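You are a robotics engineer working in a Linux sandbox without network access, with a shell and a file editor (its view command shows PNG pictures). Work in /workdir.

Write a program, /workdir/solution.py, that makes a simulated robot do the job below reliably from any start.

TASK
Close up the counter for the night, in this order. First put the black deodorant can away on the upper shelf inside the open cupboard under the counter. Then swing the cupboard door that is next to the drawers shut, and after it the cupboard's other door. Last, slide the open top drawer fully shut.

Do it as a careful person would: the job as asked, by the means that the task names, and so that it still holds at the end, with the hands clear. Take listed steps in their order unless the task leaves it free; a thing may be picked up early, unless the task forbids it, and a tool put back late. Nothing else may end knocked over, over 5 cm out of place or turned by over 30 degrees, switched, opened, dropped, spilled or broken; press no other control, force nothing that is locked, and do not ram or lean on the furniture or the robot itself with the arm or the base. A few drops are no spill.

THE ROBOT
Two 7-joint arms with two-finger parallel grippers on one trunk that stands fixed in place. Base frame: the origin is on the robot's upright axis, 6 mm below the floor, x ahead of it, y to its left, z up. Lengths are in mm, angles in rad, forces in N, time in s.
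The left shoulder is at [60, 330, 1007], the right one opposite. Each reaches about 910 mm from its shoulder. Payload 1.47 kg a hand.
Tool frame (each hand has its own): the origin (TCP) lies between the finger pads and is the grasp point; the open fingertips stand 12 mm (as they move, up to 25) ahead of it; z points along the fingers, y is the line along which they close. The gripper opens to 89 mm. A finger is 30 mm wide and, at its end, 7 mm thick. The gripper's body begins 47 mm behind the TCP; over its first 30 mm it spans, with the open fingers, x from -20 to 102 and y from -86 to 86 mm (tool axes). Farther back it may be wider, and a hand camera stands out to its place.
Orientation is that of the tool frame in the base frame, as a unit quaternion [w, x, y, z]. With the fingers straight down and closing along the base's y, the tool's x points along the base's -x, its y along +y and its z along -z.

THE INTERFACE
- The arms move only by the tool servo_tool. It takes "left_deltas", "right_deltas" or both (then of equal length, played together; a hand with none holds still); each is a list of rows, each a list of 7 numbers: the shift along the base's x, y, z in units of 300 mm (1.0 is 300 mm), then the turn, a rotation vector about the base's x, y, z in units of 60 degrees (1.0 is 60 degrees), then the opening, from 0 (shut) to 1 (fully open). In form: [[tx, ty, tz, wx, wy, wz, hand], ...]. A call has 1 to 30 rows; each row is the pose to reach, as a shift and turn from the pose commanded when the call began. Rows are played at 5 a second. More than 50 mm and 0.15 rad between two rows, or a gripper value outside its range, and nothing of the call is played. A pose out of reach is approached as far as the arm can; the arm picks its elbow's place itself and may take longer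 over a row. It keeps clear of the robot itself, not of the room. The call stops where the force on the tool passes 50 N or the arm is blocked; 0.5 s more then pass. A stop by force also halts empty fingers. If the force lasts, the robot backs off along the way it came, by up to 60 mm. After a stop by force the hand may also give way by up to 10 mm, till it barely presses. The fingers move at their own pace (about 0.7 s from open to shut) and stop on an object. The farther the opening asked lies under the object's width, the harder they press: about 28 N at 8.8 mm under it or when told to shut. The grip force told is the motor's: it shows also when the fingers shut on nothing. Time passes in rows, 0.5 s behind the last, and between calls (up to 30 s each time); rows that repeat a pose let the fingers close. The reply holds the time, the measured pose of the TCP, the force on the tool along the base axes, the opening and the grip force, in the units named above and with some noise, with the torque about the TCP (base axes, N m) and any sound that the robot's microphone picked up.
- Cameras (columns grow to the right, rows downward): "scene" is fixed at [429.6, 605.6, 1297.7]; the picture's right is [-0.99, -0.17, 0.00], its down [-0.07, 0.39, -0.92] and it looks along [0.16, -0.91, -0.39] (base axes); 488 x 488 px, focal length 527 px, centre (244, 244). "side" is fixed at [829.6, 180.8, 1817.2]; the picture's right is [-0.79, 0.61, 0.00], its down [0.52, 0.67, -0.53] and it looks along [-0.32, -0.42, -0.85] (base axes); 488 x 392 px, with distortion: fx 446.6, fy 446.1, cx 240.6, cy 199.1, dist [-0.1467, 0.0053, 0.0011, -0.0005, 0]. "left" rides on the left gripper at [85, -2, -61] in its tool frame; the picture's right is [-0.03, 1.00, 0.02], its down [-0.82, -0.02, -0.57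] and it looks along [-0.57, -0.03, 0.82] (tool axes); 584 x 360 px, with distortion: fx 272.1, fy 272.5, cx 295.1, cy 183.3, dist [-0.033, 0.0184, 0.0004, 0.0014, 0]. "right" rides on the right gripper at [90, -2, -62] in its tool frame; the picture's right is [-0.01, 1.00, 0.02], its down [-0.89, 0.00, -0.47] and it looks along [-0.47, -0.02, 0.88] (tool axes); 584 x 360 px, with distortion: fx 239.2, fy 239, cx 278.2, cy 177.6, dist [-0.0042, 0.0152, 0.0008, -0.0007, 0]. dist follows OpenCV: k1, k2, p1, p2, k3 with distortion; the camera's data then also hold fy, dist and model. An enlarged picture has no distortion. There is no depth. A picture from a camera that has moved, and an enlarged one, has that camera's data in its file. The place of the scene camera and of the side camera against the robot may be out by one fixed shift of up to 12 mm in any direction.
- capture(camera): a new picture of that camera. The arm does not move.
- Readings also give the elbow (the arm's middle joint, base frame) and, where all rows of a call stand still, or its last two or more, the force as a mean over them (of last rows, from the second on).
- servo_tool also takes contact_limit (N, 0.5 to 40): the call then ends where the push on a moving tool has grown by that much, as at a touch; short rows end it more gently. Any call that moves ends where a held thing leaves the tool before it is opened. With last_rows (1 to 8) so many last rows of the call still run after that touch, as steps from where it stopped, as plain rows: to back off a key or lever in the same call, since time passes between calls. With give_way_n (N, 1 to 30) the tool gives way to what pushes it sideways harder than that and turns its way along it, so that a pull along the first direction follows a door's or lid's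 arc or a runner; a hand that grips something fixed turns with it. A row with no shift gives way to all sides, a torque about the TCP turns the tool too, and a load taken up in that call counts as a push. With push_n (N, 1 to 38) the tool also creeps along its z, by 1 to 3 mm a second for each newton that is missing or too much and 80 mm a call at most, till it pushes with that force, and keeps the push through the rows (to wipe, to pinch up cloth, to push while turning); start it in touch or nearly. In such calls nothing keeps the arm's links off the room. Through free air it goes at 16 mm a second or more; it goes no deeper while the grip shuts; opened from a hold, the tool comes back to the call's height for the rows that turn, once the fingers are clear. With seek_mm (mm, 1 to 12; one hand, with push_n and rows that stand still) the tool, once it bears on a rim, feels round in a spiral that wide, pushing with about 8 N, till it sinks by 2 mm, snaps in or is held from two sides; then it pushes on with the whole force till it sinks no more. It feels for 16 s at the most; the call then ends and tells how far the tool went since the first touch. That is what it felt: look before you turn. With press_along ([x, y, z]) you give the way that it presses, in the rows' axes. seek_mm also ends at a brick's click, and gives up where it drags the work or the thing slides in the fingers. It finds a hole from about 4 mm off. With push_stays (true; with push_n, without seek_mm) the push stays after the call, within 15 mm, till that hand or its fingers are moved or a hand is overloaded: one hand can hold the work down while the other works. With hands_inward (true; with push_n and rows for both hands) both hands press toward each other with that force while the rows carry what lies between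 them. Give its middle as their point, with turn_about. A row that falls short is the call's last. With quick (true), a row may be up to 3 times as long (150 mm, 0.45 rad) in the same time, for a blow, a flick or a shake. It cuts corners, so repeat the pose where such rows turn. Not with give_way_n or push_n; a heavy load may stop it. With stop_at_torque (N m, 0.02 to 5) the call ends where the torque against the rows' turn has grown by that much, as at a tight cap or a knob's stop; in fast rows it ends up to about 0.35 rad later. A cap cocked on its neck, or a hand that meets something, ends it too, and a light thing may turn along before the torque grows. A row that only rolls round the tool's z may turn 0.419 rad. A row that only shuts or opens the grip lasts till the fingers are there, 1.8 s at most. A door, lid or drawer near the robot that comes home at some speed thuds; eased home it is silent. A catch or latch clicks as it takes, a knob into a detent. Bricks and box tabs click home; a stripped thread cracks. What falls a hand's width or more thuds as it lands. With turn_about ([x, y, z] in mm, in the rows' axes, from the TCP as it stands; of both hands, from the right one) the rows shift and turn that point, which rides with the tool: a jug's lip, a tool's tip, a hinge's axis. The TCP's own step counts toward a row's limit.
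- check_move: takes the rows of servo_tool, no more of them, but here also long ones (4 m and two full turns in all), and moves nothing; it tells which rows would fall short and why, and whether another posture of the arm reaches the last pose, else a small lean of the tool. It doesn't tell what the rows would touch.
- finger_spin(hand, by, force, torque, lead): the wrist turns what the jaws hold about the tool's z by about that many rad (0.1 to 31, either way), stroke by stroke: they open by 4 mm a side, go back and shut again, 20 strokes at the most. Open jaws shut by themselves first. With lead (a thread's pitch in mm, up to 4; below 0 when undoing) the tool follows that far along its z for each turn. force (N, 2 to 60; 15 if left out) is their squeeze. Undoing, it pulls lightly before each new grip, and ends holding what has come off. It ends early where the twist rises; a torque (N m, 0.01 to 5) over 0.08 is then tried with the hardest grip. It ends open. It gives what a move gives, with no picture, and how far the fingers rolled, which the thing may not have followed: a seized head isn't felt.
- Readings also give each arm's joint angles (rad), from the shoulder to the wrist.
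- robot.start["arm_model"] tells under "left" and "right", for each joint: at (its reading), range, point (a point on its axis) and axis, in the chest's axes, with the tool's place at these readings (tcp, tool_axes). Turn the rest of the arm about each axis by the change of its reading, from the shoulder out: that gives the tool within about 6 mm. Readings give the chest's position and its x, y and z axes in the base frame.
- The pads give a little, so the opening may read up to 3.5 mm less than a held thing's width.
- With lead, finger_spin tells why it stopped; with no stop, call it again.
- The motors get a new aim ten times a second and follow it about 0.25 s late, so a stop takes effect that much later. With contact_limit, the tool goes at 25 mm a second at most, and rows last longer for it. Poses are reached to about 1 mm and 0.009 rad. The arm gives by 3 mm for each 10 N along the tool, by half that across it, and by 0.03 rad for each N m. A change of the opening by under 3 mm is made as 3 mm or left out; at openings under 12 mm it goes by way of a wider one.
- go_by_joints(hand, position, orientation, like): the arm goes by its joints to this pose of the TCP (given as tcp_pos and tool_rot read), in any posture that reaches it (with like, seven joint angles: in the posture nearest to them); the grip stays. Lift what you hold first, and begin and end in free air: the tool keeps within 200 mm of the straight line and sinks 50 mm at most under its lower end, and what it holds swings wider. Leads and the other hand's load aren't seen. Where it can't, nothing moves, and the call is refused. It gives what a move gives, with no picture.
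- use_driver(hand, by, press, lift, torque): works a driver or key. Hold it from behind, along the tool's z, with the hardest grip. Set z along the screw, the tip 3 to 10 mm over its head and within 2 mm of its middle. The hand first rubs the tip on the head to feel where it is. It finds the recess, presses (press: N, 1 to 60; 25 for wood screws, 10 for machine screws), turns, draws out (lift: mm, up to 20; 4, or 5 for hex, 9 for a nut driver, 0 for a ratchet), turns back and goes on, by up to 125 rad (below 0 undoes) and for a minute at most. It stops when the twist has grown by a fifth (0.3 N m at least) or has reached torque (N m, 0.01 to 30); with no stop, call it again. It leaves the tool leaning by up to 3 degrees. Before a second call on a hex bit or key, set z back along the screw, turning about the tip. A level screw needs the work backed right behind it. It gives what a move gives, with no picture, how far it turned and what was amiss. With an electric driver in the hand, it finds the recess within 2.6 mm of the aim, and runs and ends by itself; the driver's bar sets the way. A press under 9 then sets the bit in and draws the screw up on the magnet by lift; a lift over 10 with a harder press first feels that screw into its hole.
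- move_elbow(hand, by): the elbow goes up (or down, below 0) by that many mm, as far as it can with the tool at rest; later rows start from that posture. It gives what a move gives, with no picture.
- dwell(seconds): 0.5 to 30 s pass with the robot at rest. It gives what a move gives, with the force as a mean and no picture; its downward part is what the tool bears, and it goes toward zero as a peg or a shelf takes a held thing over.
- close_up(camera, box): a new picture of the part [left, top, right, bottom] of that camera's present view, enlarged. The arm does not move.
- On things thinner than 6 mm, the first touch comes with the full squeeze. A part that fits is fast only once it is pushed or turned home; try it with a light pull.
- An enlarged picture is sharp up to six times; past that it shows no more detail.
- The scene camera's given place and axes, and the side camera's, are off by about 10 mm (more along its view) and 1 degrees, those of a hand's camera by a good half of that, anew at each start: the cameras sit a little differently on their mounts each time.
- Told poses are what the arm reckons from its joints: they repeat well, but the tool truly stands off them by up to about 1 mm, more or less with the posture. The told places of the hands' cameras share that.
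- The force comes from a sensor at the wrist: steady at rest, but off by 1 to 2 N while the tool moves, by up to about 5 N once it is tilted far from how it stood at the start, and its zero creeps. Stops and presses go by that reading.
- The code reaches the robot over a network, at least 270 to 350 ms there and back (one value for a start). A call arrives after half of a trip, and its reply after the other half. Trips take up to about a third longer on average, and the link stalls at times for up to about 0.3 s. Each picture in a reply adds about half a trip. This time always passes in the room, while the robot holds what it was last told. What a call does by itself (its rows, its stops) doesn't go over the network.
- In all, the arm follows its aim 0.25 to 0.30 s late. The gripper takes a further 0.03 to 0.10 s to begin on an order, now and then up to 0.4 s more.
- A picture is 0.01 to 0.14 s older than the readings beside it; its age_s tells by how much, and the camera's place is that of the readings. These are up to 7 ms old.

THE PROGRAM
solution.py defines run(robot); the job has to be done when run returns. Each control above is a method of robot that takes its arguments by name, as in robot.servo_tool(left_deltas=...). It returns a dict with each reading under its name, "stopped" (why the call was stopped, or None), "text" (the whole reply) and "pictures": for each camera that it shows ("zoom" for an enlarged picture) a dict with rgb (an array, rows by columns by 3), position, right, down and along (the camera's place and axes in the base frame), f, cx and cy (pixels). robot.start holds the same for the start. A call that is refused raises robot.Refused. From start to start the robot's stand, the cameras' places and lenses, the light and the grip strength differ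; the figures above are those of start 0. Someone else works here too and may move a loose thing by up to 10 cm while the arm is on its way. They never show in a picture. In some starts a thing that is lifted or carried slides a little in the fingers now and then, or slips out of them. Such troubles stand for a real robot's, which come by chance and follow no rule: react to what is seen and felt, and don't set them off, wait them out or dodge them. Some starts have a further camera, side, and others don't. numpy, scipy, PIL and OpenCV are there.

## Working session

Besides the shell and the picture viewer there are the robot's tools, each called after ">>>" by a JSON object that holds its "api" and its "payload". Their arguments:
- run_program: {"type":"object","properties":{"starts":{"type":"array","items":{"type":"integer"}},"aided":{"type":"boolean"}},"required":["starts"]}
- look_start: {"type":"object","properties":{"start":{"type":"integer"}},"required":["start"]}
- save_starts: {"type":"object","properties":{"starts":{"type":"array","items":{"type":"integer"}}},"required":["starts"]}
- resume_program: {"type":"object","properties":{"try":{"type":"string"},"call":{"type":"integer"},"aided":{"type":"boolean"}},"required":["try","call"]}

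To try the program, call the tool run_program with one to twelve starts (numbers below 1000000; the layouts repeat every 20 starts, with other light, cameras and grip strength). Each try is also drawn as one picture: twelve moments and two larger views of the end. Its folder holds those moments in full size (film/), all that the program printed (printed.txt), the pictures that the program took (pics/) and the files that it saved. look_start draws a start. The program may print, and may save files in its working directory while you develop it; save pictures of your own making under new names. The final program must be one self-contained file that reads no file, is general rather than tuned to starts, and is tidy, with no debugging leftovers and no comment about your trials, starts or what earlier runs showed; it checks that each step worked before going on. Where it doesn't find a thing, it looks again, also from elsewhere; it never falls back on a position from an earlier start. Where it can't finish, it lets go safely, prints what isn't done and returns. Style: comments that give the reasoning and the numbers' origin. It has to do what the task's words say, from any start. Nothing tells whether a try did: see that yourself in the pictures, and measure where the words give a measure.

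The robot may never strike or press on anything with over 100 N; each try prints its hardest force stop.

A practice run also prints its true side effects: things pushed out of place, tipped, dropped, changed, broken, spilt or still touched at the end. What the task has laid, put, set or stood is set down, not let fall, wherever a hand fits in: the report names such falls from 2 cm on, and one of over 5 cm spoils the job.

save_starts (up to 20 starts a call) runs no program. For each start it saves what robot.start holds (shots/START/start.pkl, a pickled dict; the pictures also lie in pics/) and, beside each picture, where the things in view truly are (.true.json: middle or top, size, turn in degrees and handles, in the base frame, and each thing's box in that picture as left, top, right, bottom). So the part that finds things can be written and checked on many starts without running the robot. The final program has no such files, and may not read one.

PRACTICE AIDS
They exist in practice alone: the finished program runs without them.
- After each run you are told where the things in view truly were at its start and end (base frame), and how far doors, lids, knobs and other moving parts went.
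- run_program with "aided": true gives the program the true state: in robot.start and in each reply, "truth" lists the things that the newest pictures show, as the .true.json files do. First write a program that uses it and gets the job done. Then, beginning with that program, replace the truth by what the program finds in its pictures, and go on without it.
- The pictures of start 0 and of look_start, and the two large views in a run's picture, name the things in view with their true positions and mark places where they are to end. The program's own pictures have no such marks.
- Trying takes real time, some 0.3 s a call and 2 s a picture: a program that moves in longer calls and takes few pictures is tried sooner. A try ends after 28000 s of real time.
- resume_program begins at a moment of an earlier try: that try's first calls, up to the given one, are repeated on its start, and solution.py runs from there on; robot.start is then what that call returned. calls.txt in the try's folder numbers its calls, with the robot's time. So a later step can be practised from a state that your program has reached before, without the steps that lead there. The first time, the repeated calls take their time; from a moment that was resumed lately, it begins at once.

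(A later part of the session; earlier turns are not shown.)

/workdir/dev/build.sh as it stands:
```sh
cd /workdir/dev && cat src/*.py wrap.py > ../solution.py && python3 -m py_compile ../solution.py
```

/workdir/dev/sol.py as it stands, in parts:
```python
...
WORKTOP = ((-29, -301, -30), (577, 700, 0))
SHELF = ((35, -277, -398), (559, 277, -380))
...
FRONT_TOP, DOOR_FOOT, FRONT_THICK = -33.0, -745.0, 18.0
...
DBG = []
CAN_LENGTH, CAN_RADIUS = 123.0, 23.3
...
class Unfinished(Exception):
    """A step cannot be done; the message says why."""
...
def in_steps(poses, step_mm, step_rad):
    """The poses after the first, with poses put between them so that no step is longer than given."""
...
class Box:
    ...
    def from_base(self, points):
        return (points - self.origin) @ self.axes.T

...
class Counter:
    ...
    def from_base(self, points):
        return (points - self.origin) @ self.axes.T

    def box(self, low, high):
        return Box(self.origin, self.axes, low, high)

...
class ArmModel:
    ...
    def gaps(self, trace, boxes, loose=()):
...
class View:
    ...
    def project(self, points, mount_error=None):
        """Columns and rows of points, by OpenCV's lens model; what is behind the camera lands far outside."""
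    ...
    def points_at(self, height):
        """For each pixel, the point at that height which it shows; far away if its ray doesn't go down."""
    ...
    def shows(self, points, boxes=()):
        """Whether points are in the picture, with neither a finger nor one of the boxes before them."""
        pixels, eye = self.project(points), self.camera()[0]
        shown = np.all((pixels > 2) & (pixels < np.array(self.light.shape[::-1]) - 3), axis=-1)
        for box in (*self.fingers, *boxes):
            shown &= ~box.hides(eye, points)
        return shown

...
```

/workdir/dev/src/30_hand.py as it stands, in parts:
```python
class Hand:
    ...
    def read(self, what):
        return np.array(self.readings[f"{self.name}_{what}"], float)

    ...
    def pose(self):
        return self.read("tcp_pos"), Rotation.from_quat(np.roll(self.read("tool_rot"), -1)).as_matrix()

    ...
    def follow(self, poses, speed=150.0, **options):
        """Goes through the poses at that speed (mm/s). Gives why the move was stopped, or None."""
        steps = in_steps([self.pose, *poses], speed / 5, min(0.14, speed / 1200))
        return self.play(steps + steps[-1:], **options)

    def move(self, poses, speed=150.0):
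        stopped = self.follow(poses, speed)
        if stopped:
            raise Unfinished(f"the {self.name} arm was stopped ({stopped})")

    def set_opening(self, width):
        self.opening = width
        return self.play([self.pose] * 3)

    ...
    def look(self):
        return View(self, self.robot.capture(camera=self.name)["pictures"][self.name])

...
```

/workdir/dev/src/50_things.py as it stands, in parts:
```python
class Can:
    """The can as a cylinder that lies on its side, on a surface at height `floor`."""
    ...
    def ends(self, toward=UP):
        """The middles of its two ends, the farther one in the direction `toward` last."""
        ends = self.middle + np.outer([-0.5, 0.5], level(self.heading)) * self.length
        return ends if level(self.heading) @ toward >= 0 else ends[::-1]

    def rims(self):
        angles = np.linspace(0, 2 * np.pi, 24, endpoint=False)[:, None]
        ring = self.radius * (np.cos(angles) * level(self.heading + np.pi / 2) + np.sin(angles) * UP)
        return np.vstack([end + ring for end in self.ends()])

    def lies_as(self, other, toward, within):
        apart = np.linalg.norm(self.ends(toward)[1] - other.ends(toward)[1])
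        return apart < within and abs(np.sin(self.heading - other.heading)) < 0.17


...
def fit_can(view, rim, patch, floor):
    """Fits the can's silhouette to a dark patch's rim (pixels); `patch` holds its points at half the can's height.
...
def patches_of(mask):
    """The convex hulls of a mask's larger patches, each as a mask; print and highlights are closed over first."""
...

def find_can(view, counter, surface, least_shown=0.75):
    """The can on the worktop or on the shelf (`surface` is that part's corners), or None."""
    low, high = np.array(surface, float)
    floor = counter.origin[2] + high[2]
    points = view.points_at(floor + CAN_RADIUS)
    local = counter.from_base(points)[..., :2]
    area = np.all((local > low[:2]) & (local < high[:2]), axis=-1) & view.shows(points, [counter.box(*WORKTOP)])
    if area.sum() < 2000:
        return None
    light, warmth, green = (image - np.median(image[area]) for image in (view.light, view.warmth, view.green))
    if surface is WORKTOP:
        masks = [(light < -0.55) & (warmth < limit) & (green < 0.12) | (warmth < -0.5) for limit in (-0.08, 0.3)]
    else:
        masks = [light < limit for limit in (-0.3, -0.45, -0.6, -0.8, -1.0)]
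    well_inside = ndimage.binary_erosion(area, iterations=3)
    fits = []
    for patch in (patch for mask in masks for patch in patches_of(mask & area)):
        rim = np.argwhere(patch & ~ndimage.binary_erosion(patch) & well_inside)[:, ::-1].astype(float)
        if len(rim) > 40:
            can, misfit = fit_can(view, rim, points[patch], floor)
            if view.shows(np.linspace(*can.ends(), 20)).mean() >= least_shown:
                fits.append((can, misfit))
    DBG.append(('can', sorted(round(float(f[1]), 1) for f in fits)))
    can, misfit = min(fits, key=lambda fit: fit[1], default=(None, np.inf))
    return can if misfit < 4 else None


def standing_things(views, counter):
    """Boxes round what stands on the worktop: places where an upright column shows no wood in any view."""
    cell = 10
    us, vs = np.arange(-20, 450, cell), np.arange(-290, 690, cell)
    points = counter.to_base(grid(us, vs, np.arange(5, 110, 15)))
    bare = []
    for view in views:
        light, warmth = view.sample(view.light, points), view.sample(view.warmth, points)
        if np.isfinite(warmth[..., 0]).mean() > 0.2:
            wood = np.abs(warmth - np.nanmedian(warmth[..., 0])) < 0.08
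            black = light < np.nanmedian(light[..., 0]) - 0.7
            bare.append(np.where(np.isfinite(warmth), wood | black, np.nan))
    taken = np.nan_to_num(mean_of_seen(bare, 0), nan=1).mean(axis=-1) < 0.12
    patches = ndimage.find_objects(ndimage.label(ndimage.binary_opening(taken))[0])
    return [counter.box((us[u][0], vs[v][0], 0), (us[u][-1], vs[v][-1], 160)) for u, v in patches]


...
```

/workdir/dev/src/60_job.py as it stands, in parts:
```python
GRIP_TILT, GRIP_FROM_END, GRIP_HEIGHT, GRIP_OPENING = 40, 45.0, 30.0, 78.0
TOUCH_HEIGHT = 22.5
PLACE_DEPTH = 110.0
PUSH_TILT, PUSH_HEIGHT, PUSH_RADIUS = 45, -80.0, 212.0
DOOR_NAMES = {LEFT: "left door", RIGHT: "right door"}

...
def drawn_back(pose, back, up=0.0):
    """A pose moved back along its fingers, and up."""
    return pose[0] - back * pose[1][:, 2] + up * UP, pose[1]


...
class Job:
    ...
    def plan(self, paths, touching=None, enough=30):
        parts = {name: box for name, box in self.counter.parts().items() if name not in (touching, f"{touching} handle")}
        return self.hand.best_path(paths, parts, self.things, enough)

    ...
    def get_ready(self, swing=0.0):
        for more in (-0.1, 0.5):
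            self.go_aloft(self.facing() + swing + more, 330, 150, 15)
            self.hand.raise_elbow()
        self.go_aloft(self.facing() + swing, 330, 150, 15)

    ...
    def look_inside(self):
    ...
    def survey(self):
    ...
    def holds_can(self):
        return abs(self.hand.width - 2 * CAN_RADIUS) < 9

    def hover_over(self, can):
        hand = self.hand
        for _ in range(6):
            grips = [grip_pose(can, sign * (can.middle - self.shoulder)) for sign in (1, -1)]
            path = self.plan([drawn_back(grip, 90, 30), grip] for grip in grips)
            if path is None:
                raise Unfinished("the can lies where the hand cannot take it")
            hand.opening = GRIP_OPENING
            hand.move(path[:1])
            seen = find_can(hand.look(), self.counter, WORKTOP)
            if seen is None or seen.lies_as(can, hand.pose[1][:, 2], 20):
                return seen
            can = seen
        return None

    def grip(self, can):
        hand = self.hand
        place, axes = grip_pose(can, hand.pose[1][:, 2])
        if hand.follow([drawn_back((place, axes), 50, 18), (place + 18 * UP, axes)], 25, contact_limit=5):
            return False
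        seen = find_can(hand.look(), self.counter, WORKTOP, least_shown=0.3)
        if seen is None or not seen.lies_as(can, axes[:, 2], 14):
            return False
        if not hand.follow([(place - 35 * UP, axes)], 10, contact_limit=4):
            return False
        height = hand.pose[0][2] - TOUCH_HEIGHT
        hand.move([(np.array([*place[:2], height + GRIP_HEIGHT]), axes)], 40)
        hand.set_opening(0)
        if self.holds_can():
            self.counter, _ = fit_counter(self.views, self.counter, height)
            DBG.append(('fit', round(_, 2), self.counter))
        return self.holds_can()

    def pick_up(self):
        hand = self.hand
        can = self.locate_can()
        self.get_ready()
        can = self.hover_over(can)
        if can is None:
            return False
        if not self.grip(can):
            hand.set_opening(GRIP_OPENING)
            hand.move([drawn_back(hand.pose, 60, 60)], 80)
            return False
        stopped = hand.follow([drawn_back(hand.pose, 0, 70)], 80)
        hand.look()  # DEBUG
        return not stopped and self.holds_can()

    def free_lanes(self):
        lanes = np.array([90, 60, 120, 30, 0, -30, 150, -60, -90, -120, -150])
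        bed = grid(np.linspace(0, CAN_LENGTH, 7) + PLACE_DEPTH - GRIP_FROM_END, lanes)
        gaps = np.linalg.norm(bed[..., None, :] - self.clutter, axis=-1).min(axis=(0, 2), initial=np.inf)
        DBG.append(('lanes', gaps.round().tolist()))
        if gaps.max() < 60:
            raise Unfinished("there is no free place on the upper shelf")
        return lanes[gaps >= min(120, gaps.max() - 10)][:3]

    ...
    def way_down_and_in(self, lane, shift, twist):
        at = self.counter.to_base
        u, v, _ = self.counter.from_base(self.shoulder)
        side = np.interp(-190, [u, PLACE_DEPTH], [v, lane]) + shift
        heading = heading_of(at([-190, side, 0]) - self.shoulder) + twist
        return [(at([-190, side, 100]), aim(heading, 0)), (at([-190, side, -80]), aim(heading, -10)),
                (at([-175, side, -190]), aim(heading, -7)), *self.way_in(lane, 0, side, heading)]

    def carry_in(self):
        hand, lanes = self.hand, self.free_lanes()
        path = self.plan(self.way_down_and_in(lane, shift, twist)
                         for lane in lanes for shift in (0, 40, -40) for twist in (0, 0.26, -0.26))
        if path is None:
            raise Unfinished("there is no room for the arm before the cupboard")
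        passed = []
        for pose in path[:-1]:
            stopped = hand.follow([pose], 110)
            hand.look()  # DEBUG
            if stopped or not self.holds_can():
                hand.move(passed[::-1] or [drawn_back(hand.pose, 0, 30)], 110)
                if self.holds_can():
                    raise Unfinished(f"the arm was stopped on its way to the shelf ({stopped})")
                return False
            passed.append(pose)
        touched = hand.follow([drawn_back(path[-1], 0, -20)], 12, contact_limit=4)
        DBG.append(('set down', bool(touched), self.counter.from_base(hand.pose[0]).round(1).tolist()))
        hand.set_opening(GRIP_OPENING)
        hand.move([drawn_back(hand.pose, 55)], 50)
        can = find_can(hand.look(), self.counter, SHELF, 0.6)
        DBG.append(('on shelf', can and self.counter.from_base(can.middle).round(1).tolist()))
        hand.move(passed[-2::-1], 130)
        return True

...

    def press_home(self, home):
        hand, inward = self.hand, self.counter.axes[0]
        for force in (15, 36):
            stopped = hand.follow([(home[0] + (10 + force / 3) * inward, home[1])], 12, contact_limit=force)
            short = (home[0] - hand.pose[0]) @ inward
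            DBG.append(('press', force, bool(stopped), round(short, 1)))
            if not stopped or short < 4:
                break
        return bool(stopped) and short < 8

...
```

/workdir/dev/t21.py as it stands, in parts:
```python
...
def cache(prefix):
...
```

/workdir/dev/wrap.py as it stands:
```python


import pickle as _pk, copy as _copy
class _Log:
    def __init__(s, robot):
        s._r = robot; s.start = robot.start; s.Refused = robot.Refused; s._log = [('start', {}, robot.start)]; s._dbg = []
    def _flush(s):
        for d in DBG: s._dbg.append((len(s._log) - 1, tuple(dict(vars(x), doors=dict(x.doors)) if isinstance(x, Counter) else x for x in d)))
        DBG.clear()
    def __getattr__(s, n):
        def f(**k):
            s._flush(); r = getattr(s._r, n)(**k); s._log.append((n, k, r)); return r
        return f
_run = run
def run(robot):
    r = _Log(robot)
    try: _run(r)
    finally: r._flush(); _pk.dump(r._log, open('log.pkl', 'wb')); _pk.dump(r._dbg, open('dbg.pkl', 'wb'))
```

View /workdir/out/a.png

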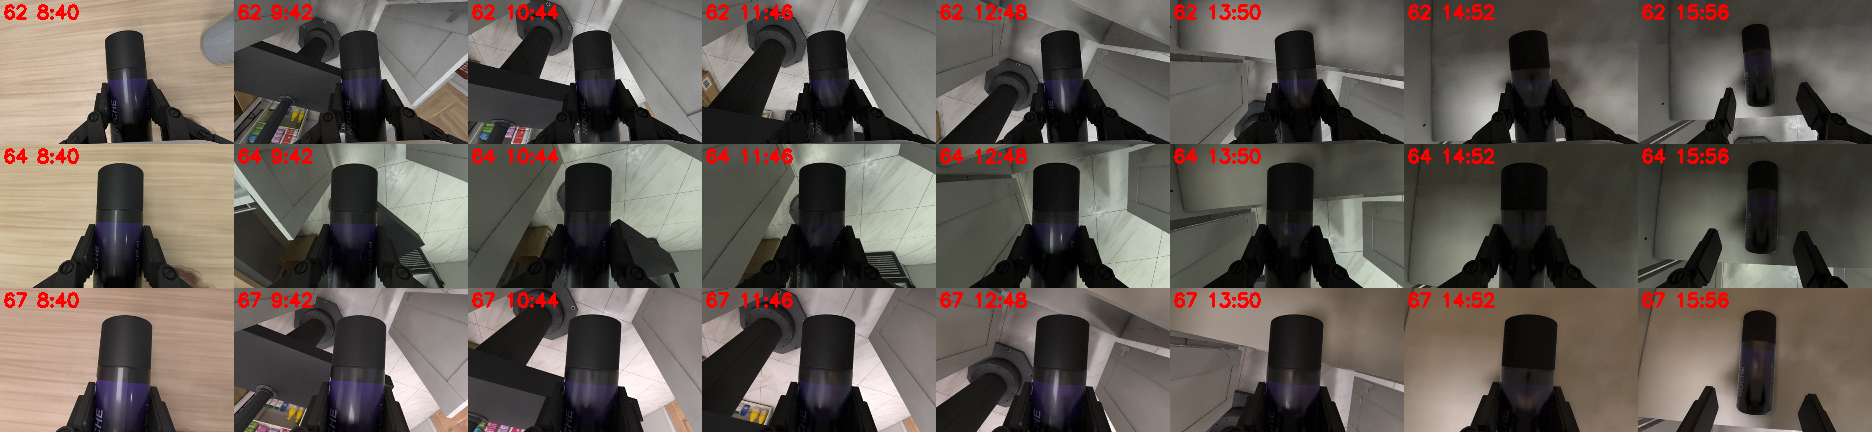

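```bash
cd /workdir/dev; python - <<'E'
import re
p='src/50_things.py';s=open(p).read()
a=s.index('def find_can(');b=s.index('def standing_things')
s=s[:a]+'''def dark_masks(view, counter, surface):
    """The pixels that show the worktop or the shelf (`surface` is its corners), and guesses at which are the can's."""
    low, high = np.array(surface, float)
    points = view.points_at(counter.origin[2] + high[2] + CAN_RADIUS)
    local = counter.from_base(points)[..., :2]
    area = np.all((local > low[:2]) & (local < high[:2]), axis=-1) & view.shows(points, [counter.box(*WORKTOP)])
    if area.sum() < 2000:
        return points, area, []
    light, warmth, green = (image - np.median(image[area]) for image in (view.light, view.warmth, view.green))
    if surface is WORKTOP:
        masks = [(light < -0.55) & (warmth < limit) & (green < 0.12) | (warmth < -0.5) for limit in (-0.08, 0.3)]
    else:
        masks = [light < limit for limit in (-0.3, -0.45, -0.6, -0.8, -1.0)]
    return points, area, [mask & area for mask in masks]


def find_can(view, counter, surface):
    """The can on the worktop or on the shelf, or None."""
    points, area, masks = dark_masks(view, counter, surface)
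    well_inside = ndimage.binary_erosion(area, iterations=3)
    fits = []
    for patch in (patch for mask in masks for patch in patches_of(mask)):
        rim = np.argwhere(patch & ~ndimage.binary_erosion(patch) & well_inside)[:, ::-1].astype(float)
        if len(rim) > 40:
            can, misfit = fit_can(view, rim, points[patch], counter.origin[2] + surface[1][2])
            if view.shows(np.linspace(*can.ends(), 20)).mean() > 0.6 and can.overlap(view, patch, area) > 0.6:
                fits.append((can, misfit))
    DBG.append(('can', sorted(round(float(f[1]), 1) for f in fits)))
    can, misfit = min(fits, key=lambda fit: fit[1], default=(None, np.inf))
    if can: DBG.append(('at', counter.from_base(can.middle)[:2].round().tolist(), round(np.degrees(np.arctan(np.tan(can.heading - counter.yaw))))))  # DEBUG
    return can if misfit < 4 else None


def still_there(view, counter, can):
    """Whether a dark patch on the worktop fills the can's outline; unlike a fit, this needs only a part of it."""
    _, area, masks = dark_masks(view, counter, WORKTOP)
    DBG.append(('still', round(max([can.overlap(view, patch, area) for mask in masks for patch in patches_of(mask)], default=0), 2)))
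    return any(can.overlap(view, patch, area) > 0.7 for mask in masks for patch in patches_of(mask))


'''+s[b:]
s=s.replace('''    def lies_as(self, other, toward, within):
        apart = np.linalg.norm(self.ends(toward)[1] - other.ends(toward)[1])
        return apart < within and abs(np.sin(self.heading - other.heading)) < 0.17
''','''    def lies_as(self, other):
        return np.linalg.norm(self.middle - other.middle) < 20 and abs(np.sin(self.heading - other.heading)) < 0.17

    def overlap(self, view, patch, area):
        """How well a patch of pixels matches the can's outline within `area`: their intersection over their union."""
        hull = cv2.convexHull(view.project(self.rims()).round().astype(np.int32))
        inside = (cv2.fillConvexPoly(np.zeros(area.shape, np.uint8), hull, 1) > 0) & area
        return (inside & patch).sum() / (inside | patch).sum()
''')
open(p,'w').write(s)

p='src/30_hand.py';s=open(p).read()
s=s.replace('''    def set_opening(''','''    def back_along(self, path, speed=130.0):
        """Goes back to a path's first pose from wherever on it the hand is."""
        steps = [path[0], *in_steps(path, speed / 5, 0.1)]
        nearest = np.argmin([np.linalg.norm(place - self.pose[0]) for place, _ in steps])
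        self.move(steps[max(nearest - 1, 0)::-1], 1.1 * speed)

    def set_opening(''')
open(p,'w').write(s)

p='src/60_job.py';s=open(p).read()
s=s.replace("seen.lies_as(can, hand.pose[1][:, 2], 20)","seen.lies_as(can)")
s=s.replace('''        seen = find_can(hand.look(), self.counter, WORKTOP, least_shown=0.3)
        if seen is None or not seen.lies_as(can, axes[:, 2], 14):
''','''        if not still_there(hand.look(), self.counter, can):
''')
a=s.index('    def carry_in(');b=s.index('    def press_home')
s=s[:a]+'''    def set_down(self, rest):
        """Lowers the can till it bears on what it would lie on in the pose `rest`, and lets go. Gives if it did."""
        hand = self.hand
        for force in (4, 12):
            touched = hand.follow([drawn_back(rest, 0, -20)], 12, contact_limit=force)
            high = hand.pose[0][2] - rest[0][2]
            DBG.append(('set down', force, bool(touched), round(high, 1), round(hand.width, 1)))
            if not touched or high < 12 or not self.holds_can():
                break
        if self.holds_can() and not (touched and high < 22):
            return False
        hand.set_opening(GRIP_OPENING)
        hand.move([drawn_back(hand.pose, 55)], 50)
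        return True

    def on_shelf(self, view):
        can = find_can(view, self.counter, SHELF)
        if can is not None and self.counter.from_base(can.rims())[:, 0].min() < FRONT_THICK + 5:
            raise Unfinished("the can sticks out of the cupboard")
        return can is not None

    def carry_in(self):
        hand, lanes = self.hand, self.free_lanes()
        start = hand.pose
        path = self.plan(self.way_down_and_in(lane, shift, twist)
                         for lane in lanes for shift in (0, 40, -40) for twist in (0, 0.26, -0.26))
        if path is None:
            raise Unfinished("there is no room for the arm before the cupboard")
        stopped = hand.follow(path[:-1], 110)
        hand.look()  # DEBUG
        if not stopped and self.set_down(path[-1]):
            view = hand.look()
            hand.move(path[-3::-1], 130)
            if self.on_shelf(view):
                return True
        else:
            hand.back_along([start, *path])
            if self.holds_can():
                raise Unfinished("the can did not reach the shelf")
        self.get_ready()
        return self.on_shelf(self.look_inside())

    def put_can_away(self):
        self.survey()
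        for _ in range(6):
            if self.pick_up() and self.carry_in():
                return
        raise Unfinished("the can did not stay in the fingers")

'''+s[b:]
open(p,'w').write(s)
E
cat > t24.py <<'E'
from t21 import *
for pre in ('008','009','010'):
  for name,hand,V,L,D,c in cache(pre):
    calls=[i for i,d in D if d[0]=='can'];W={v.call:v for v in V};DBG.clear()
    t=time.process_time()
    find_can(W[calls[0]],c,WORKTOP);can=find_can(W[calls[1]],c,WORKTOP);still_there(W[calls[2]],c,can)
    for du,dv in((0,10),(20,0),(-20,0)):
        m=can.middle+c.axes[0]*du+c.axes[1]*dv;still_there(W[calls[2]],c,Can(*m[:2],can.heading,can.length,can.radius,m[2]-can.radius))
    e=[i for i,d in D if d[0]=='on shelf']
    if e: find_can(W[e[0]],c,SHELF)
    print(name,[d[1] if d[0]!='can' else d[1][:1] for d in DBG],round(time.process_time()-t,1))
E
python t24.py | sed 's/np.float64//g'
```

```text
008_start60 [[2.2], [170.0, 100.0], [1.0], [163.0, 100.0], (0.93), (0.65), (0.82), (0.77), [0.8], [125.0, 89.0]] 2.5
008_start61 [[2.2], [168.0, 99.0], [0.9], [160.0, 97.0], (0.9), (0.7), (0.75), (0.72), [1.1], [125.0, 64.0]] 2.4
008_start64 [[1.7], [171.0, 98.0], [0.7], [163.0, 98.0], (0.95), (0.66), (0.8), (0.79), [0.8], [128.0, 114.0]] 2.5
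008_start68 [[1.6], [169.0, 99.0], [0.6], [166.0, 97.0], (0.84), (0.65), (0.75), (0.67)] 1.8
009_start55 [[3.0], [157.0, 94.0], [0.8], [160.0, 99.0], (0.87), (0.73), (0.76), (0.71), [0.8], [125.0, 92.0]] 2.2
009_start60 [[2.3], [171.0, 100.0], [1.1], [163.0, 101.0], (0.94), (0.66), (0.83), (0.77), [0.8], [126.0, 90.0]] 2.3
009_start62 [[2.5], [171.0, 100.0], [0.6], [163.0, 99.0], (0.9), (0.66), (0.73), (0.77), [0.8], [127.0, 94.0]] 2.1
009_start63 [[1.8], [171.0, 98.0], [0.9], [161.0, 98.0], (0.95), (0.68), (0.8), (0.75), [1.0], [127.0, 90.0]] 2.2
009_start64 [[1.2], [160.0, 97.0], [0.8], [163.0, 98.0], (0.95), (0.65), (0.79), (0.8), [0.9], [126.0, 83.0]] 2.4
009_start67 [[2.1], [169.0, 99.0], [0.8], [160.0, 101.0], (0.92), (0.69), (0.78), (0.76), [0.6], [126.0, 93.0]] 2.2
009_start68 [[1.6], [169.0, 99.0], [0.6], [165.0, 98.0], (0.95), (0.62), (0.83), (0.76), [1.0], [126.0, 120.0]] 2.2
010_start66 [[2.1], [167.0, 99.0], [0.9], [160.0, 100.0], (0.94), (0.68), (0.8), (0.75), [0.4], [127.0, 94.0]] 2.0
010_start69 [[2.4], [156.0, 95.0], [1.0], [159.0, 98.0], (0.92), (0.69), (0.78), (0.73)] 1.6
010_start70 [[2.4], [165.0, 99.0], [0.9], [158.0, 100.0], (0.9), (0.67), (0.78), (0.74), [0.9], [124.0, 96.0]] 2.1
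010_start71 [[1.9], [171.0, 99.0], [0.8], [162.0, 99.0], (0.96), (0.65), (0.84), (0.8), [0.6], [128.0, 92.0]] 2.1
010_start72 [[2.1], [169.0, 99.0], [1.0], [162.0, 100.0], (0.95), (0.66), (0.82), (0.8), [0.9], [129.0, 90.0]] 2.1
010_start73 [[2.1], [170.0, 98.0], [0.8], [162.0, 101.0], (0.96), (0.66), (0.84), (0.8), [0.6], [128.0, 95.0]] 2.2
010_start74 [[2.1], [156.0, 96.0], [0.9], [159.0, 98.0], (0.88), (0.65), (0.72), (0.74), [1.4], [124.0, 95.0]] 2.1
010_start88 [[1.9], [170.0, 99.0], [0.8], [164.0, 99.0], (0.94), (0.65), (0.83), (0.78), [0.7], [128.0, 89.0]] 2.2
```

```bash
cd /workdir/dev; python - <<'E'
p='src/60_job.py';s=open(p).read()
a=s.index('    def carry_in(');b=s.index('    def put_can_away')
s=s[:a]+'''    def carry_in(self):
        hand, lanes = self.hand, self.free_lanes()
        start = hand.pose
        path = self.plan(self.way_down_and_in(lane, shift, twist)
                         for lane in lanes for shift in (0, 40, -40) for twist in (0, 0.26, -0.26))
        if path and not hand.follow(path[:-1], 110) and self.set_down(path[-1]):
            view = hand.look()
            hand.move(path[-3::-1], 130)
            if self.on_shelf(view):
                return True
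        elif path:
            hand.look()  # DEBUG
            hand.back_along([start, *path])
        if self.holds_can():
            self.set_down(drawn_back(start, 0, -LIFT))
            raise Unfinished("there is no free way to a free place on the upper shelf")
        self.get_ready()
        return self.on_shelf(self.look_inside())

'''+s[b:]
s=s.replace("drawn_back(hand.pose, 0, 70)], 80)","drawn_back(hand.pose, 0, LIFT)], 80)").replace("PLACE_DEPTH = 110.0\n","PLACE_DEPTH = 110.0\nLIFT = 70.0\n")
s=s.replace('''        if gaps.max() < 60:
            raise Unfinished("there is no free place on the upper shelf")
        return lanes[gaps >= min(120, gaps.max() - 10)][:3]''','''        return lanes[gaps >= np.clip(gaps.max() - 10, 60, 120)][:3]''')
open(p,'w').write(s)
E
sh build.sh
```

```text
(no output)
```

>>> {"api": "run_program", "payload": {"starts": [65,76,77,78,79,81,89,75,80,82,83,69]}}

```text
start 65: the program ran to its end; ended at 218 s after 89 calls; force stops 0; side effects: none; picture: runs/011_start65/film.png
truly, at the start (base frame, mm): deodorant can middle [718.0, -254.0, 922.0], turned 86.0 degrees; left stock cupboard door middle [425.0, -45.0, 509.0], turned to 90.0 degrees (shut 0.0, open 108.0); right stock cupboard door middle [385.0, -638.0, 509.0], turned to 96.5 degrees (shut 0.0, open 108.0); top drawer unit drawer middle [646.0, 151.0, 778.0], slid to 150.0 (shut 0.0, open 475.0); lid middle [751.0, 174.0, 1127.0], turned -104.0 degrees; measuring jug middle [685.0, -532.0, 970.0], turned -109.0 degrees; orange juice bottle middle [751.0, 174.0, 1014.0], turned -104.0 degrees
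truly, at the end (base frame, mm): deodorant can middle [682.0, -266.0, 542.0], turned 86.0 degrees; left stock cupboard door middle [573.0, -196.0, 509.0], turned to -0.0 degrees (shut 0.0, open 108.0); right stock cupboard door middle [552.0, -493.0, 509.0], turned to -0.0 degrees (shut 0.0, open 108.0); top drawer unit drawer middle [796.0, 141.0, 778.0], slid to -0.0 (shut 0.0, open 475.0)
truly, parts that move: left stock cupboard door turns from 0 (shut) to 108 (open) degrees: 90 at the start, -0 to 90 on the way, -0 at the end; right stock cupboard door turns from 0 (shut) to 108 (open) degrees: 96.5 at the start, -0 to 96.5 on the way, -0 at the end; top drawer unit drawer slides from 0 (shut) to 475 (open) mm: 150 at the start, 0 to 150 on the way, -0 at the end; second drawer unit drawer slides from 0 (shut) to 475 (open) mm: -0 at the start, -0 to -0 on the way, -0 at the end; third drawer unit drawer slides from 0 (shut) to 475 (open) mm: 0 at the start, 0 to 0 on the way, 0 at the end
Done: the can is on the upper shelf, and both doors and the drawer are shut.

start 76: the program ran to its end; ended at 213 s after 89 calls; force stops 0; side effects: none; picture: runs/011_start76/film.png
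truly, at the start (base frame, mm): deodorant can middle [693.0, -182.0, 916.0], turned 89.0 degrees; left stock cupboard door middle [393.0, 12.0, 504.0], turned to 90.0 degrees (shut 0.0, open 108.0); right stock cupboard door middle [384.0, -556.0, 504.0], turned to 86.3 degrees (shut 0.0, open 108.0); top drawer unit drawer middle [604.0, 220.0, 774.0], slid to 150.0 (shut 0.0, open 475.0); measuring jug middle [741.0, -494.0, 965.0], turned -46.0 degrees; lid middle [708.0, 248.0, 1122.0], turned -101.0 degrees; orange juice bottle middle [708.0, 248.0, 1009.0], turned -101.0 degrees
truly, at the end (base frame, mm): deodorant can middle [652.0, -192.0, 536.0], turned 89.0 degrees; left stock cupboard door middle [548.0, -130.0, 504.0], turned to -0.0 degrees (shut 0.0, open 108.0); right stock cupboard door middle [543.0, -428.0, 504.0], turned to -0.0 degrees (shut 0.0, open 108.0); top drawer unit drawer middle [754.0, 217.0, 774.0], slid to -0.0 (shut 0.0, open 475.0); lid middle [708.0, 248.0, 1122.0], turned -101.0 degrees
truly, parts that move: left stock cupboard door turns from 0 (shut) to 108 (open) degrees: 90 at the start, -0 to 90 on the way, -0 at the end; right stock cupboard door turns from 0 (shut) to 108 (open) degrees: 86.3 at the start, -0 to 86.3 on the way, -0 at the end; top drawer unit drawer slides from 0 (shut) to 475 (open) mm: 150 at the start, -0 to 150 on the way, -0 at the end; second drawer unit drawer slides from 0 (shut) to 475 (open) mm: -0 at the start, -0 to -0 on the way, -0 at the end; third drawer unit drawer slides from 0 (shut) to 475 (open) mm: 0 at the start, 0 to 0 on the way, 0 at the end
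Done: the can is on the upper shelf, and both doors and the drawer are shut.

start 77: the program ran to its end; ended at 295 s after 121 calls; force stops 0; side effects: none; picture: runs/011_start77/film.png
truly, at the start (base frame, mm): deodorant can middle [668.0, -110.0, 925.0], turned 95.0 degrees; left stock cupboard door middle [346.0, 51.0, 512.0], turned to 90.0 degrees (shut 0.0, open 108.0); right stock cupboard door middle [399.0, -524.0, 512.0], turned to 90.0 degrees (shut 0.0, open 108.0); top drawer unit drawer middle [505.0, 277.0, 782.0], slid to 179.0 (shut 0.0, open 475.0); lid middle [634.0, 319.0, 1130.0], turned -95.0 degrees
truly, at the end (base frame, mm): deodorant can middle [633.0, -124.0, 545.0], turned 95.0 degrees; left stock cupboard door middle [516.0, -74.0, 512.0], turned to -0.0 degrees (shut 0.0, open 108.0); right stock cupboard door middle [543.0, -371.0, 512.0], turned to -0.0 degrees (shut 0.0, open 108.0); top drawer unit drawer middle [507.0, 277.0, 782.0], slid to 177.0 (shut 0.0, open 475.0); lid middle [634.0, 319.0, 1130.0], turned -95.0 degrees; drink can middle [590.0, 428.0, 959.0], turned -127.0 degrees; orange juice bottle middle [634.0, 319.0, 1017.0], turned -95.0 degrees
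truly, parts that move: left stock cupboard door turns from 0 (shut) to 108 (open) degrees: 90 at the start, -0 to 90 on the way, -0 at the end; right stock cupboard door turns from 0 (shut) to 108 (open) degrees: 90 at the start, -0 to 90 on the way, -0 at the end; top drawer unit drawer slides from 0 (shut) to 475 (open) mm: 179 at the start, 177 to 179 on the way, 177 at the end; second drawer unit drawer slides from 0 (shut) to 475 (open) mm: -0 at the start, -0 to -0 on the way, -0 at the end; third drawer unit drawer slides from 0 (shut) to 475 (open) mm: 0 at the start, 0 to 0 on the way, 0 at the end
Stopped: the drawer did not go shut. Not done: shut the top drawer.

start 78: the program ran to its end; ended at 214 s after 89 calls; force stops 0; side effects: none; picture: runs/011_start78/film.png
truly, at the start (base frame, mm): deodorant can middle [705.0, -185.0, 915.0], turned 89.0 degrees; left stock cupboard door middle [403.0, 9.0, 502.0], turned to 90.0 degrees (shut 0.0, open 108.0); right stock cupboard door middle [393.0, -584.0, 502.0], turned to 96.0 degrees (shut 0.0, open 108.0); top drawer unit drawer middle [603.0, 217.0, 772.0], slid to 160.2 (shut 0.0, open 475.0)
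truly, at the end (base frame, mm): deodorant can middle [673.0, -197.0, 535.0], turned 89.0 degrees; left stock cupboard door middle [558.0, -134.0, 502.0], turned to -0.0 degrees (shut 0.0, open 108.0); right stock cupboard door middle [553.0, -431.0, 502.0], turned to -0.0 degrees (shut 0.0, open 108.0); top drawer unit drawer middle [764.0, 214.0, 772.0], slid to -0.0 (shut 0.0, open 475.0); lid middle [717.0, 245.0, 1120.0], turned -101.0 degrees
truly, parts that move: left stock cupboard door turns from 0 (shut) to 108 (open) degrees: 90 at the start, -0 to 90 on the way, -0 at the end; right stock cupboard door turns from 0 (shut) to 108 (open) degrees: 96 at the start, -0 to 96 on the way, -0 at the end; top drawer unit drawer slides from 0 (shut) to 475 (open) mm: 160.2 at the start, -0 to 160.2 on the way, -0 at the end; second drawer unit drawer slides from 0 (shut) to 475 (open) mm: -0 at the start, -0 to -0 on the way, -0 at the end; third drawer unit drawer slides from 0 (shut) to 475 (open) mm: 0 at the start, 0 to 0 on the way, 0 at the end
Done: the can is on the upper shelf, and both doors and the drawer are shut.

start 79: the program ran to its end; ended at 210 s after 89 calls; force stops 0; side effects: none; picture: runs/011_start79/film.png
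truly, at the start (base frame, mm): deodorant can middle [667.0, -108.0, 931.0], turned 95.0 degrees; left stock cupboard door middle [346.0, 53.0, 518.0], turned to 90.0 degrees (shut 0.0, open 108.0); right stock cupboard door middle [398.0, -502.0, 518.0], turned to 82.0 degrees (shut 0.0, open 108.0); top drawer unit drawer middle [534.0, 281.0, 788.0], slid to 150.0 (shut 0.0, open 475.0); measuring jug middle [753.0, -391.0, 980.0], turned -76.0 degrees; lid middle [634.0, 320.0, 1136.0], turned -95.0 degrees; orange juice bottle middle [634.0, 320.0, 1024.0], turned -95.0 degrees
truly, at the end (base frame, mm): deodorant can middle [630.0, -122.0, 551.0], turned 96.0 degrees; left stock cupboard door middle [515.0, -73.0, 518.0], turned to -0.0 degrees (shut 0.0, open 108.0); right stock cupboard door middle [541.0, -369.0, 518.0], turned to -0.0 degrees (shut 0.0, open 108.0); top drawer unit drawer middle [683.0, 295.0, 788.0], slid to -0.0 (shut 0.0, open 475.0); lid middle [634.0, 320.0, 1136.0], turned -95.0 degrees; drink can middle [595.0, 423.0, 966.0], turned -71.0 degrees; orange juice bottle middle [634.0, 320.0, 1024.0], turned -95.0 degrees
truly, parts that move: left stock cupboard door turns from 0 (shut) to 108 (open) degrees: 90 at the start, -0 to 90 on the way, -0 at the end; right stock cupboard door turns from 0 (shut) to 108 (open) degrees: 82 at the start, 0 to 82 on the way, -0 at the end; top drawer unit drawer slides from 0 (shut) to 475 (open) mm: 150 at the start, -0 to 150 on the way, -0 at the end; second drawer unit drawer slides from 0 (shut) to 475 (open) mm: -0 at the start, -0 to -0 on the way, -0 at the end; third drawer unit drawer slides from 0 (shut) to 475 (open) mm: 0 at the start, 0 to 0 on the way, 0 at the end
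Done: the can is on the upper shelf, and both doors and the drawer are shut.

start 81: the program ran to its end; ended at 213 s after 89 calls; force stops 0; side effects: none; picture: runs/011_start81/film.png
truly, at the start (base frame, mm): deodorant can middle [689.0, -84.0, 916.0], turned 96.0 degrees; left stock cupboard door middle [369.0, 64.0, 504.0], turned to 87.2 degrees (shut 0.0, open 108.0); right stock cupboard door middle [430.0, -495.0, 504.0], turned to 86.8 degrees (shut 0.0, open 108.0); top drawer unit drawer middle [551.0, 303.0, 774.0], slid to 150.0 (shut 0.0, open 475.0); lid middle [651.0, 344.0, 1122.0], turned -94.0 degrees; orange juice bottle middle [651.0, 344.0, 1010.0], turned -94.0 degrees; deodorant cap middle [735.0, -79.0, 916.0], turned 96.0 degrees
truly, at the end (base frame, mm): deodorant can middle [655.0, -94.0, 536.0], turned 96.0 degrees; left stock cupboard door middle [539.0, -51.0, 504.0], turned to -0.0 degrees (shut 0.0, open 108.0); right stock cupboard door middle [571.0, -347.0, 504.0], turned to -0.0 degrees (shut 0.0, open 108.0); top drawer unit drawer middle [700.0, 319.0, 774.0], slid to -0.0 (shut 0.0, open 475.0); lid middle [651.0, 344.0, 1122.0], turned -94.0 degrees; drink can middle [600.0, 431.0, 949.0], turned -105.0 degrees; orange juice bottle middle [651.0, 344.0, 1010.0], turned -94.0 degrees
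truly, parts that move: left stock cupboard door turns from 0 (shut) to 108 (open) degrees: 87.2 at the start, -0 to 87.2 on the way, -0 at the end; right stock cupboard door turns from 0 (shut) to 108 (open) degrees: 86.8 at the start, 0 to 86.8 on the way, -0 at the end; top drawer unit drawer slides from 0 (shut) to 475 (open) mm: 150 at the start, -0 to 150 on the way, -0 at the end; second drawer unit drawer slides from 0 (shut) to 475 (open) mm: -0 at the start, -0 to -0 on the way, -0 at the end; third drawer unit drawer slides from 0 (shut) to 475 (open) mm: 0 at the start, 0 to 0 on the way, 0 at the end
Done: the can is on the upper shelf, and both doors and the drawer are shut.

start 89: the program ran to its end; ended at 281 s after 118 calls; force stops 0; side effects: none; picture: runs/011_start89/film.png
truly, at the start (base frame, mm): deodorant can middle [655.0, -48.0, 918.0], turned 92.0 degrees; left stock cupboard door middle [345.0, 128.0, 506.0], turned to 90.0 degrees (shut 0.0, open 108.0); right stock cupboard door middle [369.0, -449.0, 506.0], turned to 90.0 degrees (shut 0.0, open 108.0); top drawer unit drawer middle [543.0, 347.0, 776.0], slid to 150.0 (shut 0.0, open 475.0); lid middle [645.0, 382.0, 1124.0], turned -98.0 degrees
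truly, at the end (base frame, mm): deodorant can middle [616.0, -61.0, 538.0], turned 93.0 degrees; left stock cupboard door middle [508.0, -6.0, 506.0], turned to -0.0 degrees (shut 0.0, open 108.0); right stock cupboard door middle [520.0, -303.0, 506.0], turned to -0.0 degrees (shut 0.0, open 108.0); top drawer unit drawer middle [567.0, 348.0, 776.0], slid to 126.1 (shut 0.0, open 475.0); lid middle [645.0, 382.0, 1124.0], turned -98.0 degrees; orange juice bottle middle [645.0, 382.0, 1012.0], turned -98.0 degrees; drink can middle [600.0, 474.0, 950.0], turned -113.0 degrees
truly, parts that move: left stock cupboard door turns from 0 (shut) to 108 (open) degrees: 90 at the start, -0 to 90 on the way, -0 at the end; right stock cupboard door turns from 0 (shut) to 108 (open) degrees: 90 at the start, -0 to 90 on the way, -0 at the end; top drawer unit drawer slides from 0 (shut) to 475 (open) mm: 150 at the start, 108 to 150 on the way, 126.1 at the end; second drawer unit drawer slides from 0 (shut) to 475 (open) mm: -0 at the start, -0 to -0 on the way, -0 at the end; third drawer unit drawer slides from 0 (shut) to 475 (open) mm: 0 at the start, 0 to 0 on the way, 0 at the end
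Stopped: the drawer did not go shut. Not done: shut the top drawer.

start 75: the program ran to its end; ended at 270 s after 115 calls; force stops 0; side effects: none; picture: runs/011_start75/film.png
truly, at the start (base frame, mm): deodorant can middle [691.0, -24.0, 916.0], turned 86.0 degrees; left stock cupboard door middle [401.0, 184.0, 505.0], turned to 90.0 degrees (shut 0.0, open 108.0); right stock cupboard door middle [362.0, -398.0, 505.0], turned to 92.3 degrees (shut 0.0, open 108.0); top drawer unit drawer middle [621.0, 381.0, 774.0], slid to 150.0 (shut 0.0, open 475.0); lid middle [726.0, 404.0, 1123.0], turned -104.0 degrees
truly, at the end (base frame, mm): deodorant can middle [653.0, -30.0, 537.0], turned 86.0 degrees; left stock cupboard door middle [548.0, 34.0, 505.0], turned to -0.0 degrees (shut 0.0, open 108.0); right stock cupboard door middle [529.0, -263.0, 505.0], turned to -0.0 degrees (shut 0.0, open 108.0); top drawer unit drawer middle [621.0, 381.0, 774.0], slid to 149.8 (shut 0.0, open 475.0); lid middle [726.0, 404.0, 1123.0], turned -104.0 degrees
truly, parts that move: left stock cupboard door turns from 0 (shut) to 108 (open) degrees: 90 at the start, -0 to 90 on the way, -0 at the end; right stock cupboard door turns from 0 (shut) to 108 (open) degrees: 92.3 at the start, 0 to 92.3 on the way, -0 at the end; top drawer unit drawer slides from 0 (shut) to 475 (open) mm: 150 at the start, 149.8 to 150 on the way, 149.8 at the end; second drawer unit drawer slides from 0 (shut) to 475 (open) mm: -0 at the start, -0 to -0 on the way, -0 at the end; third drawer unit drawer slides from 0 (shut) to 475 (open) mm: 0 at the start, 0 to 0 on the way, 0 at the end
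Stopped: the drawer did not go shut. Not done: shut the top drawer.

start 80: the program ran to its end; ended at 219 s after 89 calls; force stops 0; side effects: none; picture: runs/011_start80/film.png
truly, at the start (base frame, mm): deodorant can middle [704.0, -535.0, 929.0], turned 51.0 degrees; top stock cupboard shelf top [751.0, -702.0, 526.0], turned -129.0 degrees; left stock cupboard door middle [584.0, -197.0, 517.0], turned to 90.0 degrees (shut 0.0, open 108.0); right stock cupboard door middle [216.0, -654.0, 517.0], turned to 93.5 degrees (shut 0.0, open 108.0); top drawer unit drawer middle [878.0, -163.0, 787.0], slid to 150.0 (shut 0.0, open 475.0); measuring jug middle [511.0, -756.0, 978.0], turned -149.0 degrees; deodorant cap middle [741.0, -566.0, 929.0], turned 51.0 degrees
truly, at the end (base frame, mm): deodorant can middle [668.0, -521.0, 549.0], turned 51.0 degrees; top stock cupboard shelf top [751.0, -702.0, 526.0], turned -129.0 degrees; left stock cupboard door middle [619.0, -405.0, 517.0], turned to -0.0 degrees (shut 0.0, open 108.0); right stock cupboard door middle [433.0, -637.0, 517.0], turned to -0.0 degrees (shut 0.0, open 108.0); top drawer unit drawer middle [995.0, -257.0, 787.0], slid to -0.0 (shut 0.0, open 475.0)
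truly, parts that move: left stock cupboard door turns from 0 (shut) to 108 (open) degrees: 90 at the start, -0 to 90 on the way, -0 at the end; right stock cupboard door turns from 0 (shut) to 108 (open) degrees: 93.5 at the start, -0 to 93.5 on the way, -0 at the end; top drawer unit drawer slides from 0 (shut) to 475 (open) mm: 150 at the start, 0 to 150 on the way, -0 at the end; second drawer unit drawer slides from 0 (shut) to 475 (open) mm: -0 at the start, -0 to -0 on the way, -0 at the end; third drawer unit drawer slides from 0 (shut) to 475 (open) mm: 0 at the start, 0 to 0 on the way, 0 at the end
Done: the can is on the upper shelf, and both doors and the drawer are shut.

start 82: the program ran to its end; ended at 270 s after 115 calls; force stops 0; side effects: none; picture: runs/011_start82/film.png
truly, at the start (base frame, mm): deodorant can middle [665.0, -17.0, 933.0], turned 94.0 degrees; left stock cupboard door middle [351.0, 133.0, 520.0], turned to 83.0 degrees (shut 0.0, open 108.0); right stock cupboard door middle [386.0, -431.0, 520.0], turned to 92.2 degrees (shut 0.0, open 108.0); top drawer unit drawer middle [541.0, 375.0, 790.0], slid to 150.0 (shut 0.0, open 475.0); lid middle [642.0, 412.0, 1138.0], turned -96.0 degrees; orange juice bottle middle [642.0, 412.0, 1026.0], turned -96.0 degrees; deodorant cap middle [713.0, -14.0, 933.0], turned 94.0 degrees
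truly, at the end (base frame, mm): deodorant can middle [631.0, -28.0, 553.0], turned 94.0 degrees; left stock cupboard door middle [514.0, 22.0, 520.0], turned to -0.0 degrees (shut 0.0, open 108.0); right stock cupboard door middle [534.0, -275.0, 520.0], turned to -0.0 degrees (shut 0.0, open 108.0); top drawer unit drawer middle [541.0, 375.0, 790.0], slid to 149.9 (shut 0.0, open 475.0); lid middle [642.0, 412.0, 1138.0], turned -96.0 degrees; orange juice bottle middle [642.0, 412.0, 1026.0], turned -96.0 degrees; drink can middle [597.0, 505.0, 965.0], turned -49.0 degrees
truly, parts that move: left stock cupboard door turns from 0 (shut) to 108 (open) degrees: 83 at the start, -0 to 83 on the way, -0 at the end; right stock cupboard door turns from 0 (shut) to 108 (open) degrees: 92.2 at the start, -0 to 92.2 on the way, -0 at the end; top drawer unit drawer slides from 0 (shut) to 475 (open) mm: 150 at the start, 149.9 to 150 on the way, 149.9 at the end; second drawer unit drawer slides from 0 (shut) to 475 (open) mm: -0 at the start, -0 to -0 on the way, -0 at the end; third drawer unit drawer slides from 0 (shut) to 475 (open) mm: 0 at the start, 0 to 0 on the way, 0 at the end
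Stopped: the drawer did not go shut. Not done: shut the top drawer.

start 83: the program ran to its end; ended at 215 s after 89 calls; force stops 0; side effects: none; picture: runs/011_start83/film.png
truly, at the start (base frame, mm): deodorant can middle [707.0, -309.0, 918.0], turned 84.0 degrees; top stock cupboard shelf top [835.0, -424.0, 514.0], turned -96.0 degrees; left stock cupboard door middle [424.0, -95.0, 505.0], turned to 87.3 degrees (shut 0.0, open 108.0); right stock cupboard door middle [363.0, -650.0, 505.0], turned to 85.3 degrees (shut 0.0, open 108.0); top drawer unit drawer middle [653.0, 99.0, 775.0], slid to 150.0 (shut 0.0, open 475.0)
truly, at the end (base frame, mm): deodorant can middle [669.0, -312.0, 538.0], turned 84.0 degrees; top stock cupboard shelf top [835.0, -424.0, 514.0], turned -96.0 degrees; left stock cupboard door middle [565.0, -244.0, 505.0], turned to -0.0 degrees (shut 0.0, open 108.0); right stock cupboard door middle [532.0, -540.0, 505.0], turned to -0.0 degrees (shut 0.0, open 108.0); top drawer unit drawer middle [803.0, 83.0, 775.0], slid to -0.0 (shut 0.0, open 475.0)
truly, parts that move: left stock cupboard door turns from 0 (shut) to 108 (open) degrees: 87.3 at the start, -0 to 87.3 on the way, -0 at the end; right stock cupboard door turns from 0 (shut) to 108 (open) degrees: 85.3 at the start, -0 to 85.3 on the way, -0 at the end; top drawer unit drawer slides from 0 (shut) to 475 (open) mm: 150 at the start, -0 to 150 on the way, -0 at the end; second drawer unit drawer slides from 0 (shut) to 475 (open) mm: -0 at the start, -0 to -0 on the way, -0 at the end; third drawer unit drawer slides from 0 (shut) to 475 (open) mm: 0 at the start, 0 to 0 on the way, 0 at the end
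Done: the can is on the upper shelf, and both doors and the drawer are shut.

start 69: the program ran to its end; ended at 217 s after 90 calls; force stops 0; side effects: none; picture: runs/011_start69/film.png
truly, at the start (base frame, mm): deodorant can middle [655.0, -48.0, 918.0], turned 92.0 degrees; left stock cupboard door middle [345.0, 128.0, 506.0], turned to 90.0 degrees (shut 0.0, open 108.0); right stock cupboard door middle [369.0, -449.0, 506.0], turned to 90.0 degrees (shut 0.0, open 108.0); top drawer unit drawer middle [543.0, 347.0, 776.0], slid to 150.0 (shut 0.0, open 475.0); lid middle [645.0, 382.0, 1124.0], turned -98.0 degrees; orange juice bottle middle [645.0, 382.0, 1012.0], turned -98.0 degrees
truly, at the end (base frame, mm): deodorant can middle [620.0, -63.0, 538.0], turned 93.0 degrees; left stock cupboard door middle [508.0, -6.0, 506.0], turned to -0.0 degrees (shut 0.0, open 108.0); right stock cupboard door middle [520.0, -303.0, 506.0], turned to -0.0 degrees (shut 0.0, open 108.0); top drawer unit drawer middle [693.0, 354.0, 776.0], slid to -0.0 (shut 0.0, open 475.0); lid middle [645.0, 382.0, 1124.0], turned -98.0 degrees; orange juice bottle middle [645.0, 382.0, 1012.0], turned -98.0 degrees; drink can middle [600.0, 474.0, 950.0], turned -113.0 degrees
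truly, parts that move: left stock cupboard door turns from 0 (shut) to 108 (open) degrees: 90 at the start, -0 to 90 on the way, -0 at the end; right stock cupboard door turns from 0 (shut) to 108 (open) degrees: 90 at the start, -0 to 90 on the way, -0 at the end; top drawer unit drawer slides from 0 (shut) to 475 (open) mm: 150 at the start, -0 to 150 on the way, -0 at the end; second drawer unit drawer slides from 0 (shut) to 475 (open) mm: -0 at the start, -0 to -0 on the way, -0 at the end; third drawer unit drawer slides from 0 (shut) to 475 (open) mm: 0 at the start, 0 to 0 on the way, 0 at the end
Done: the can is on the upper shelf, and both doors and the drawer are shut.
```

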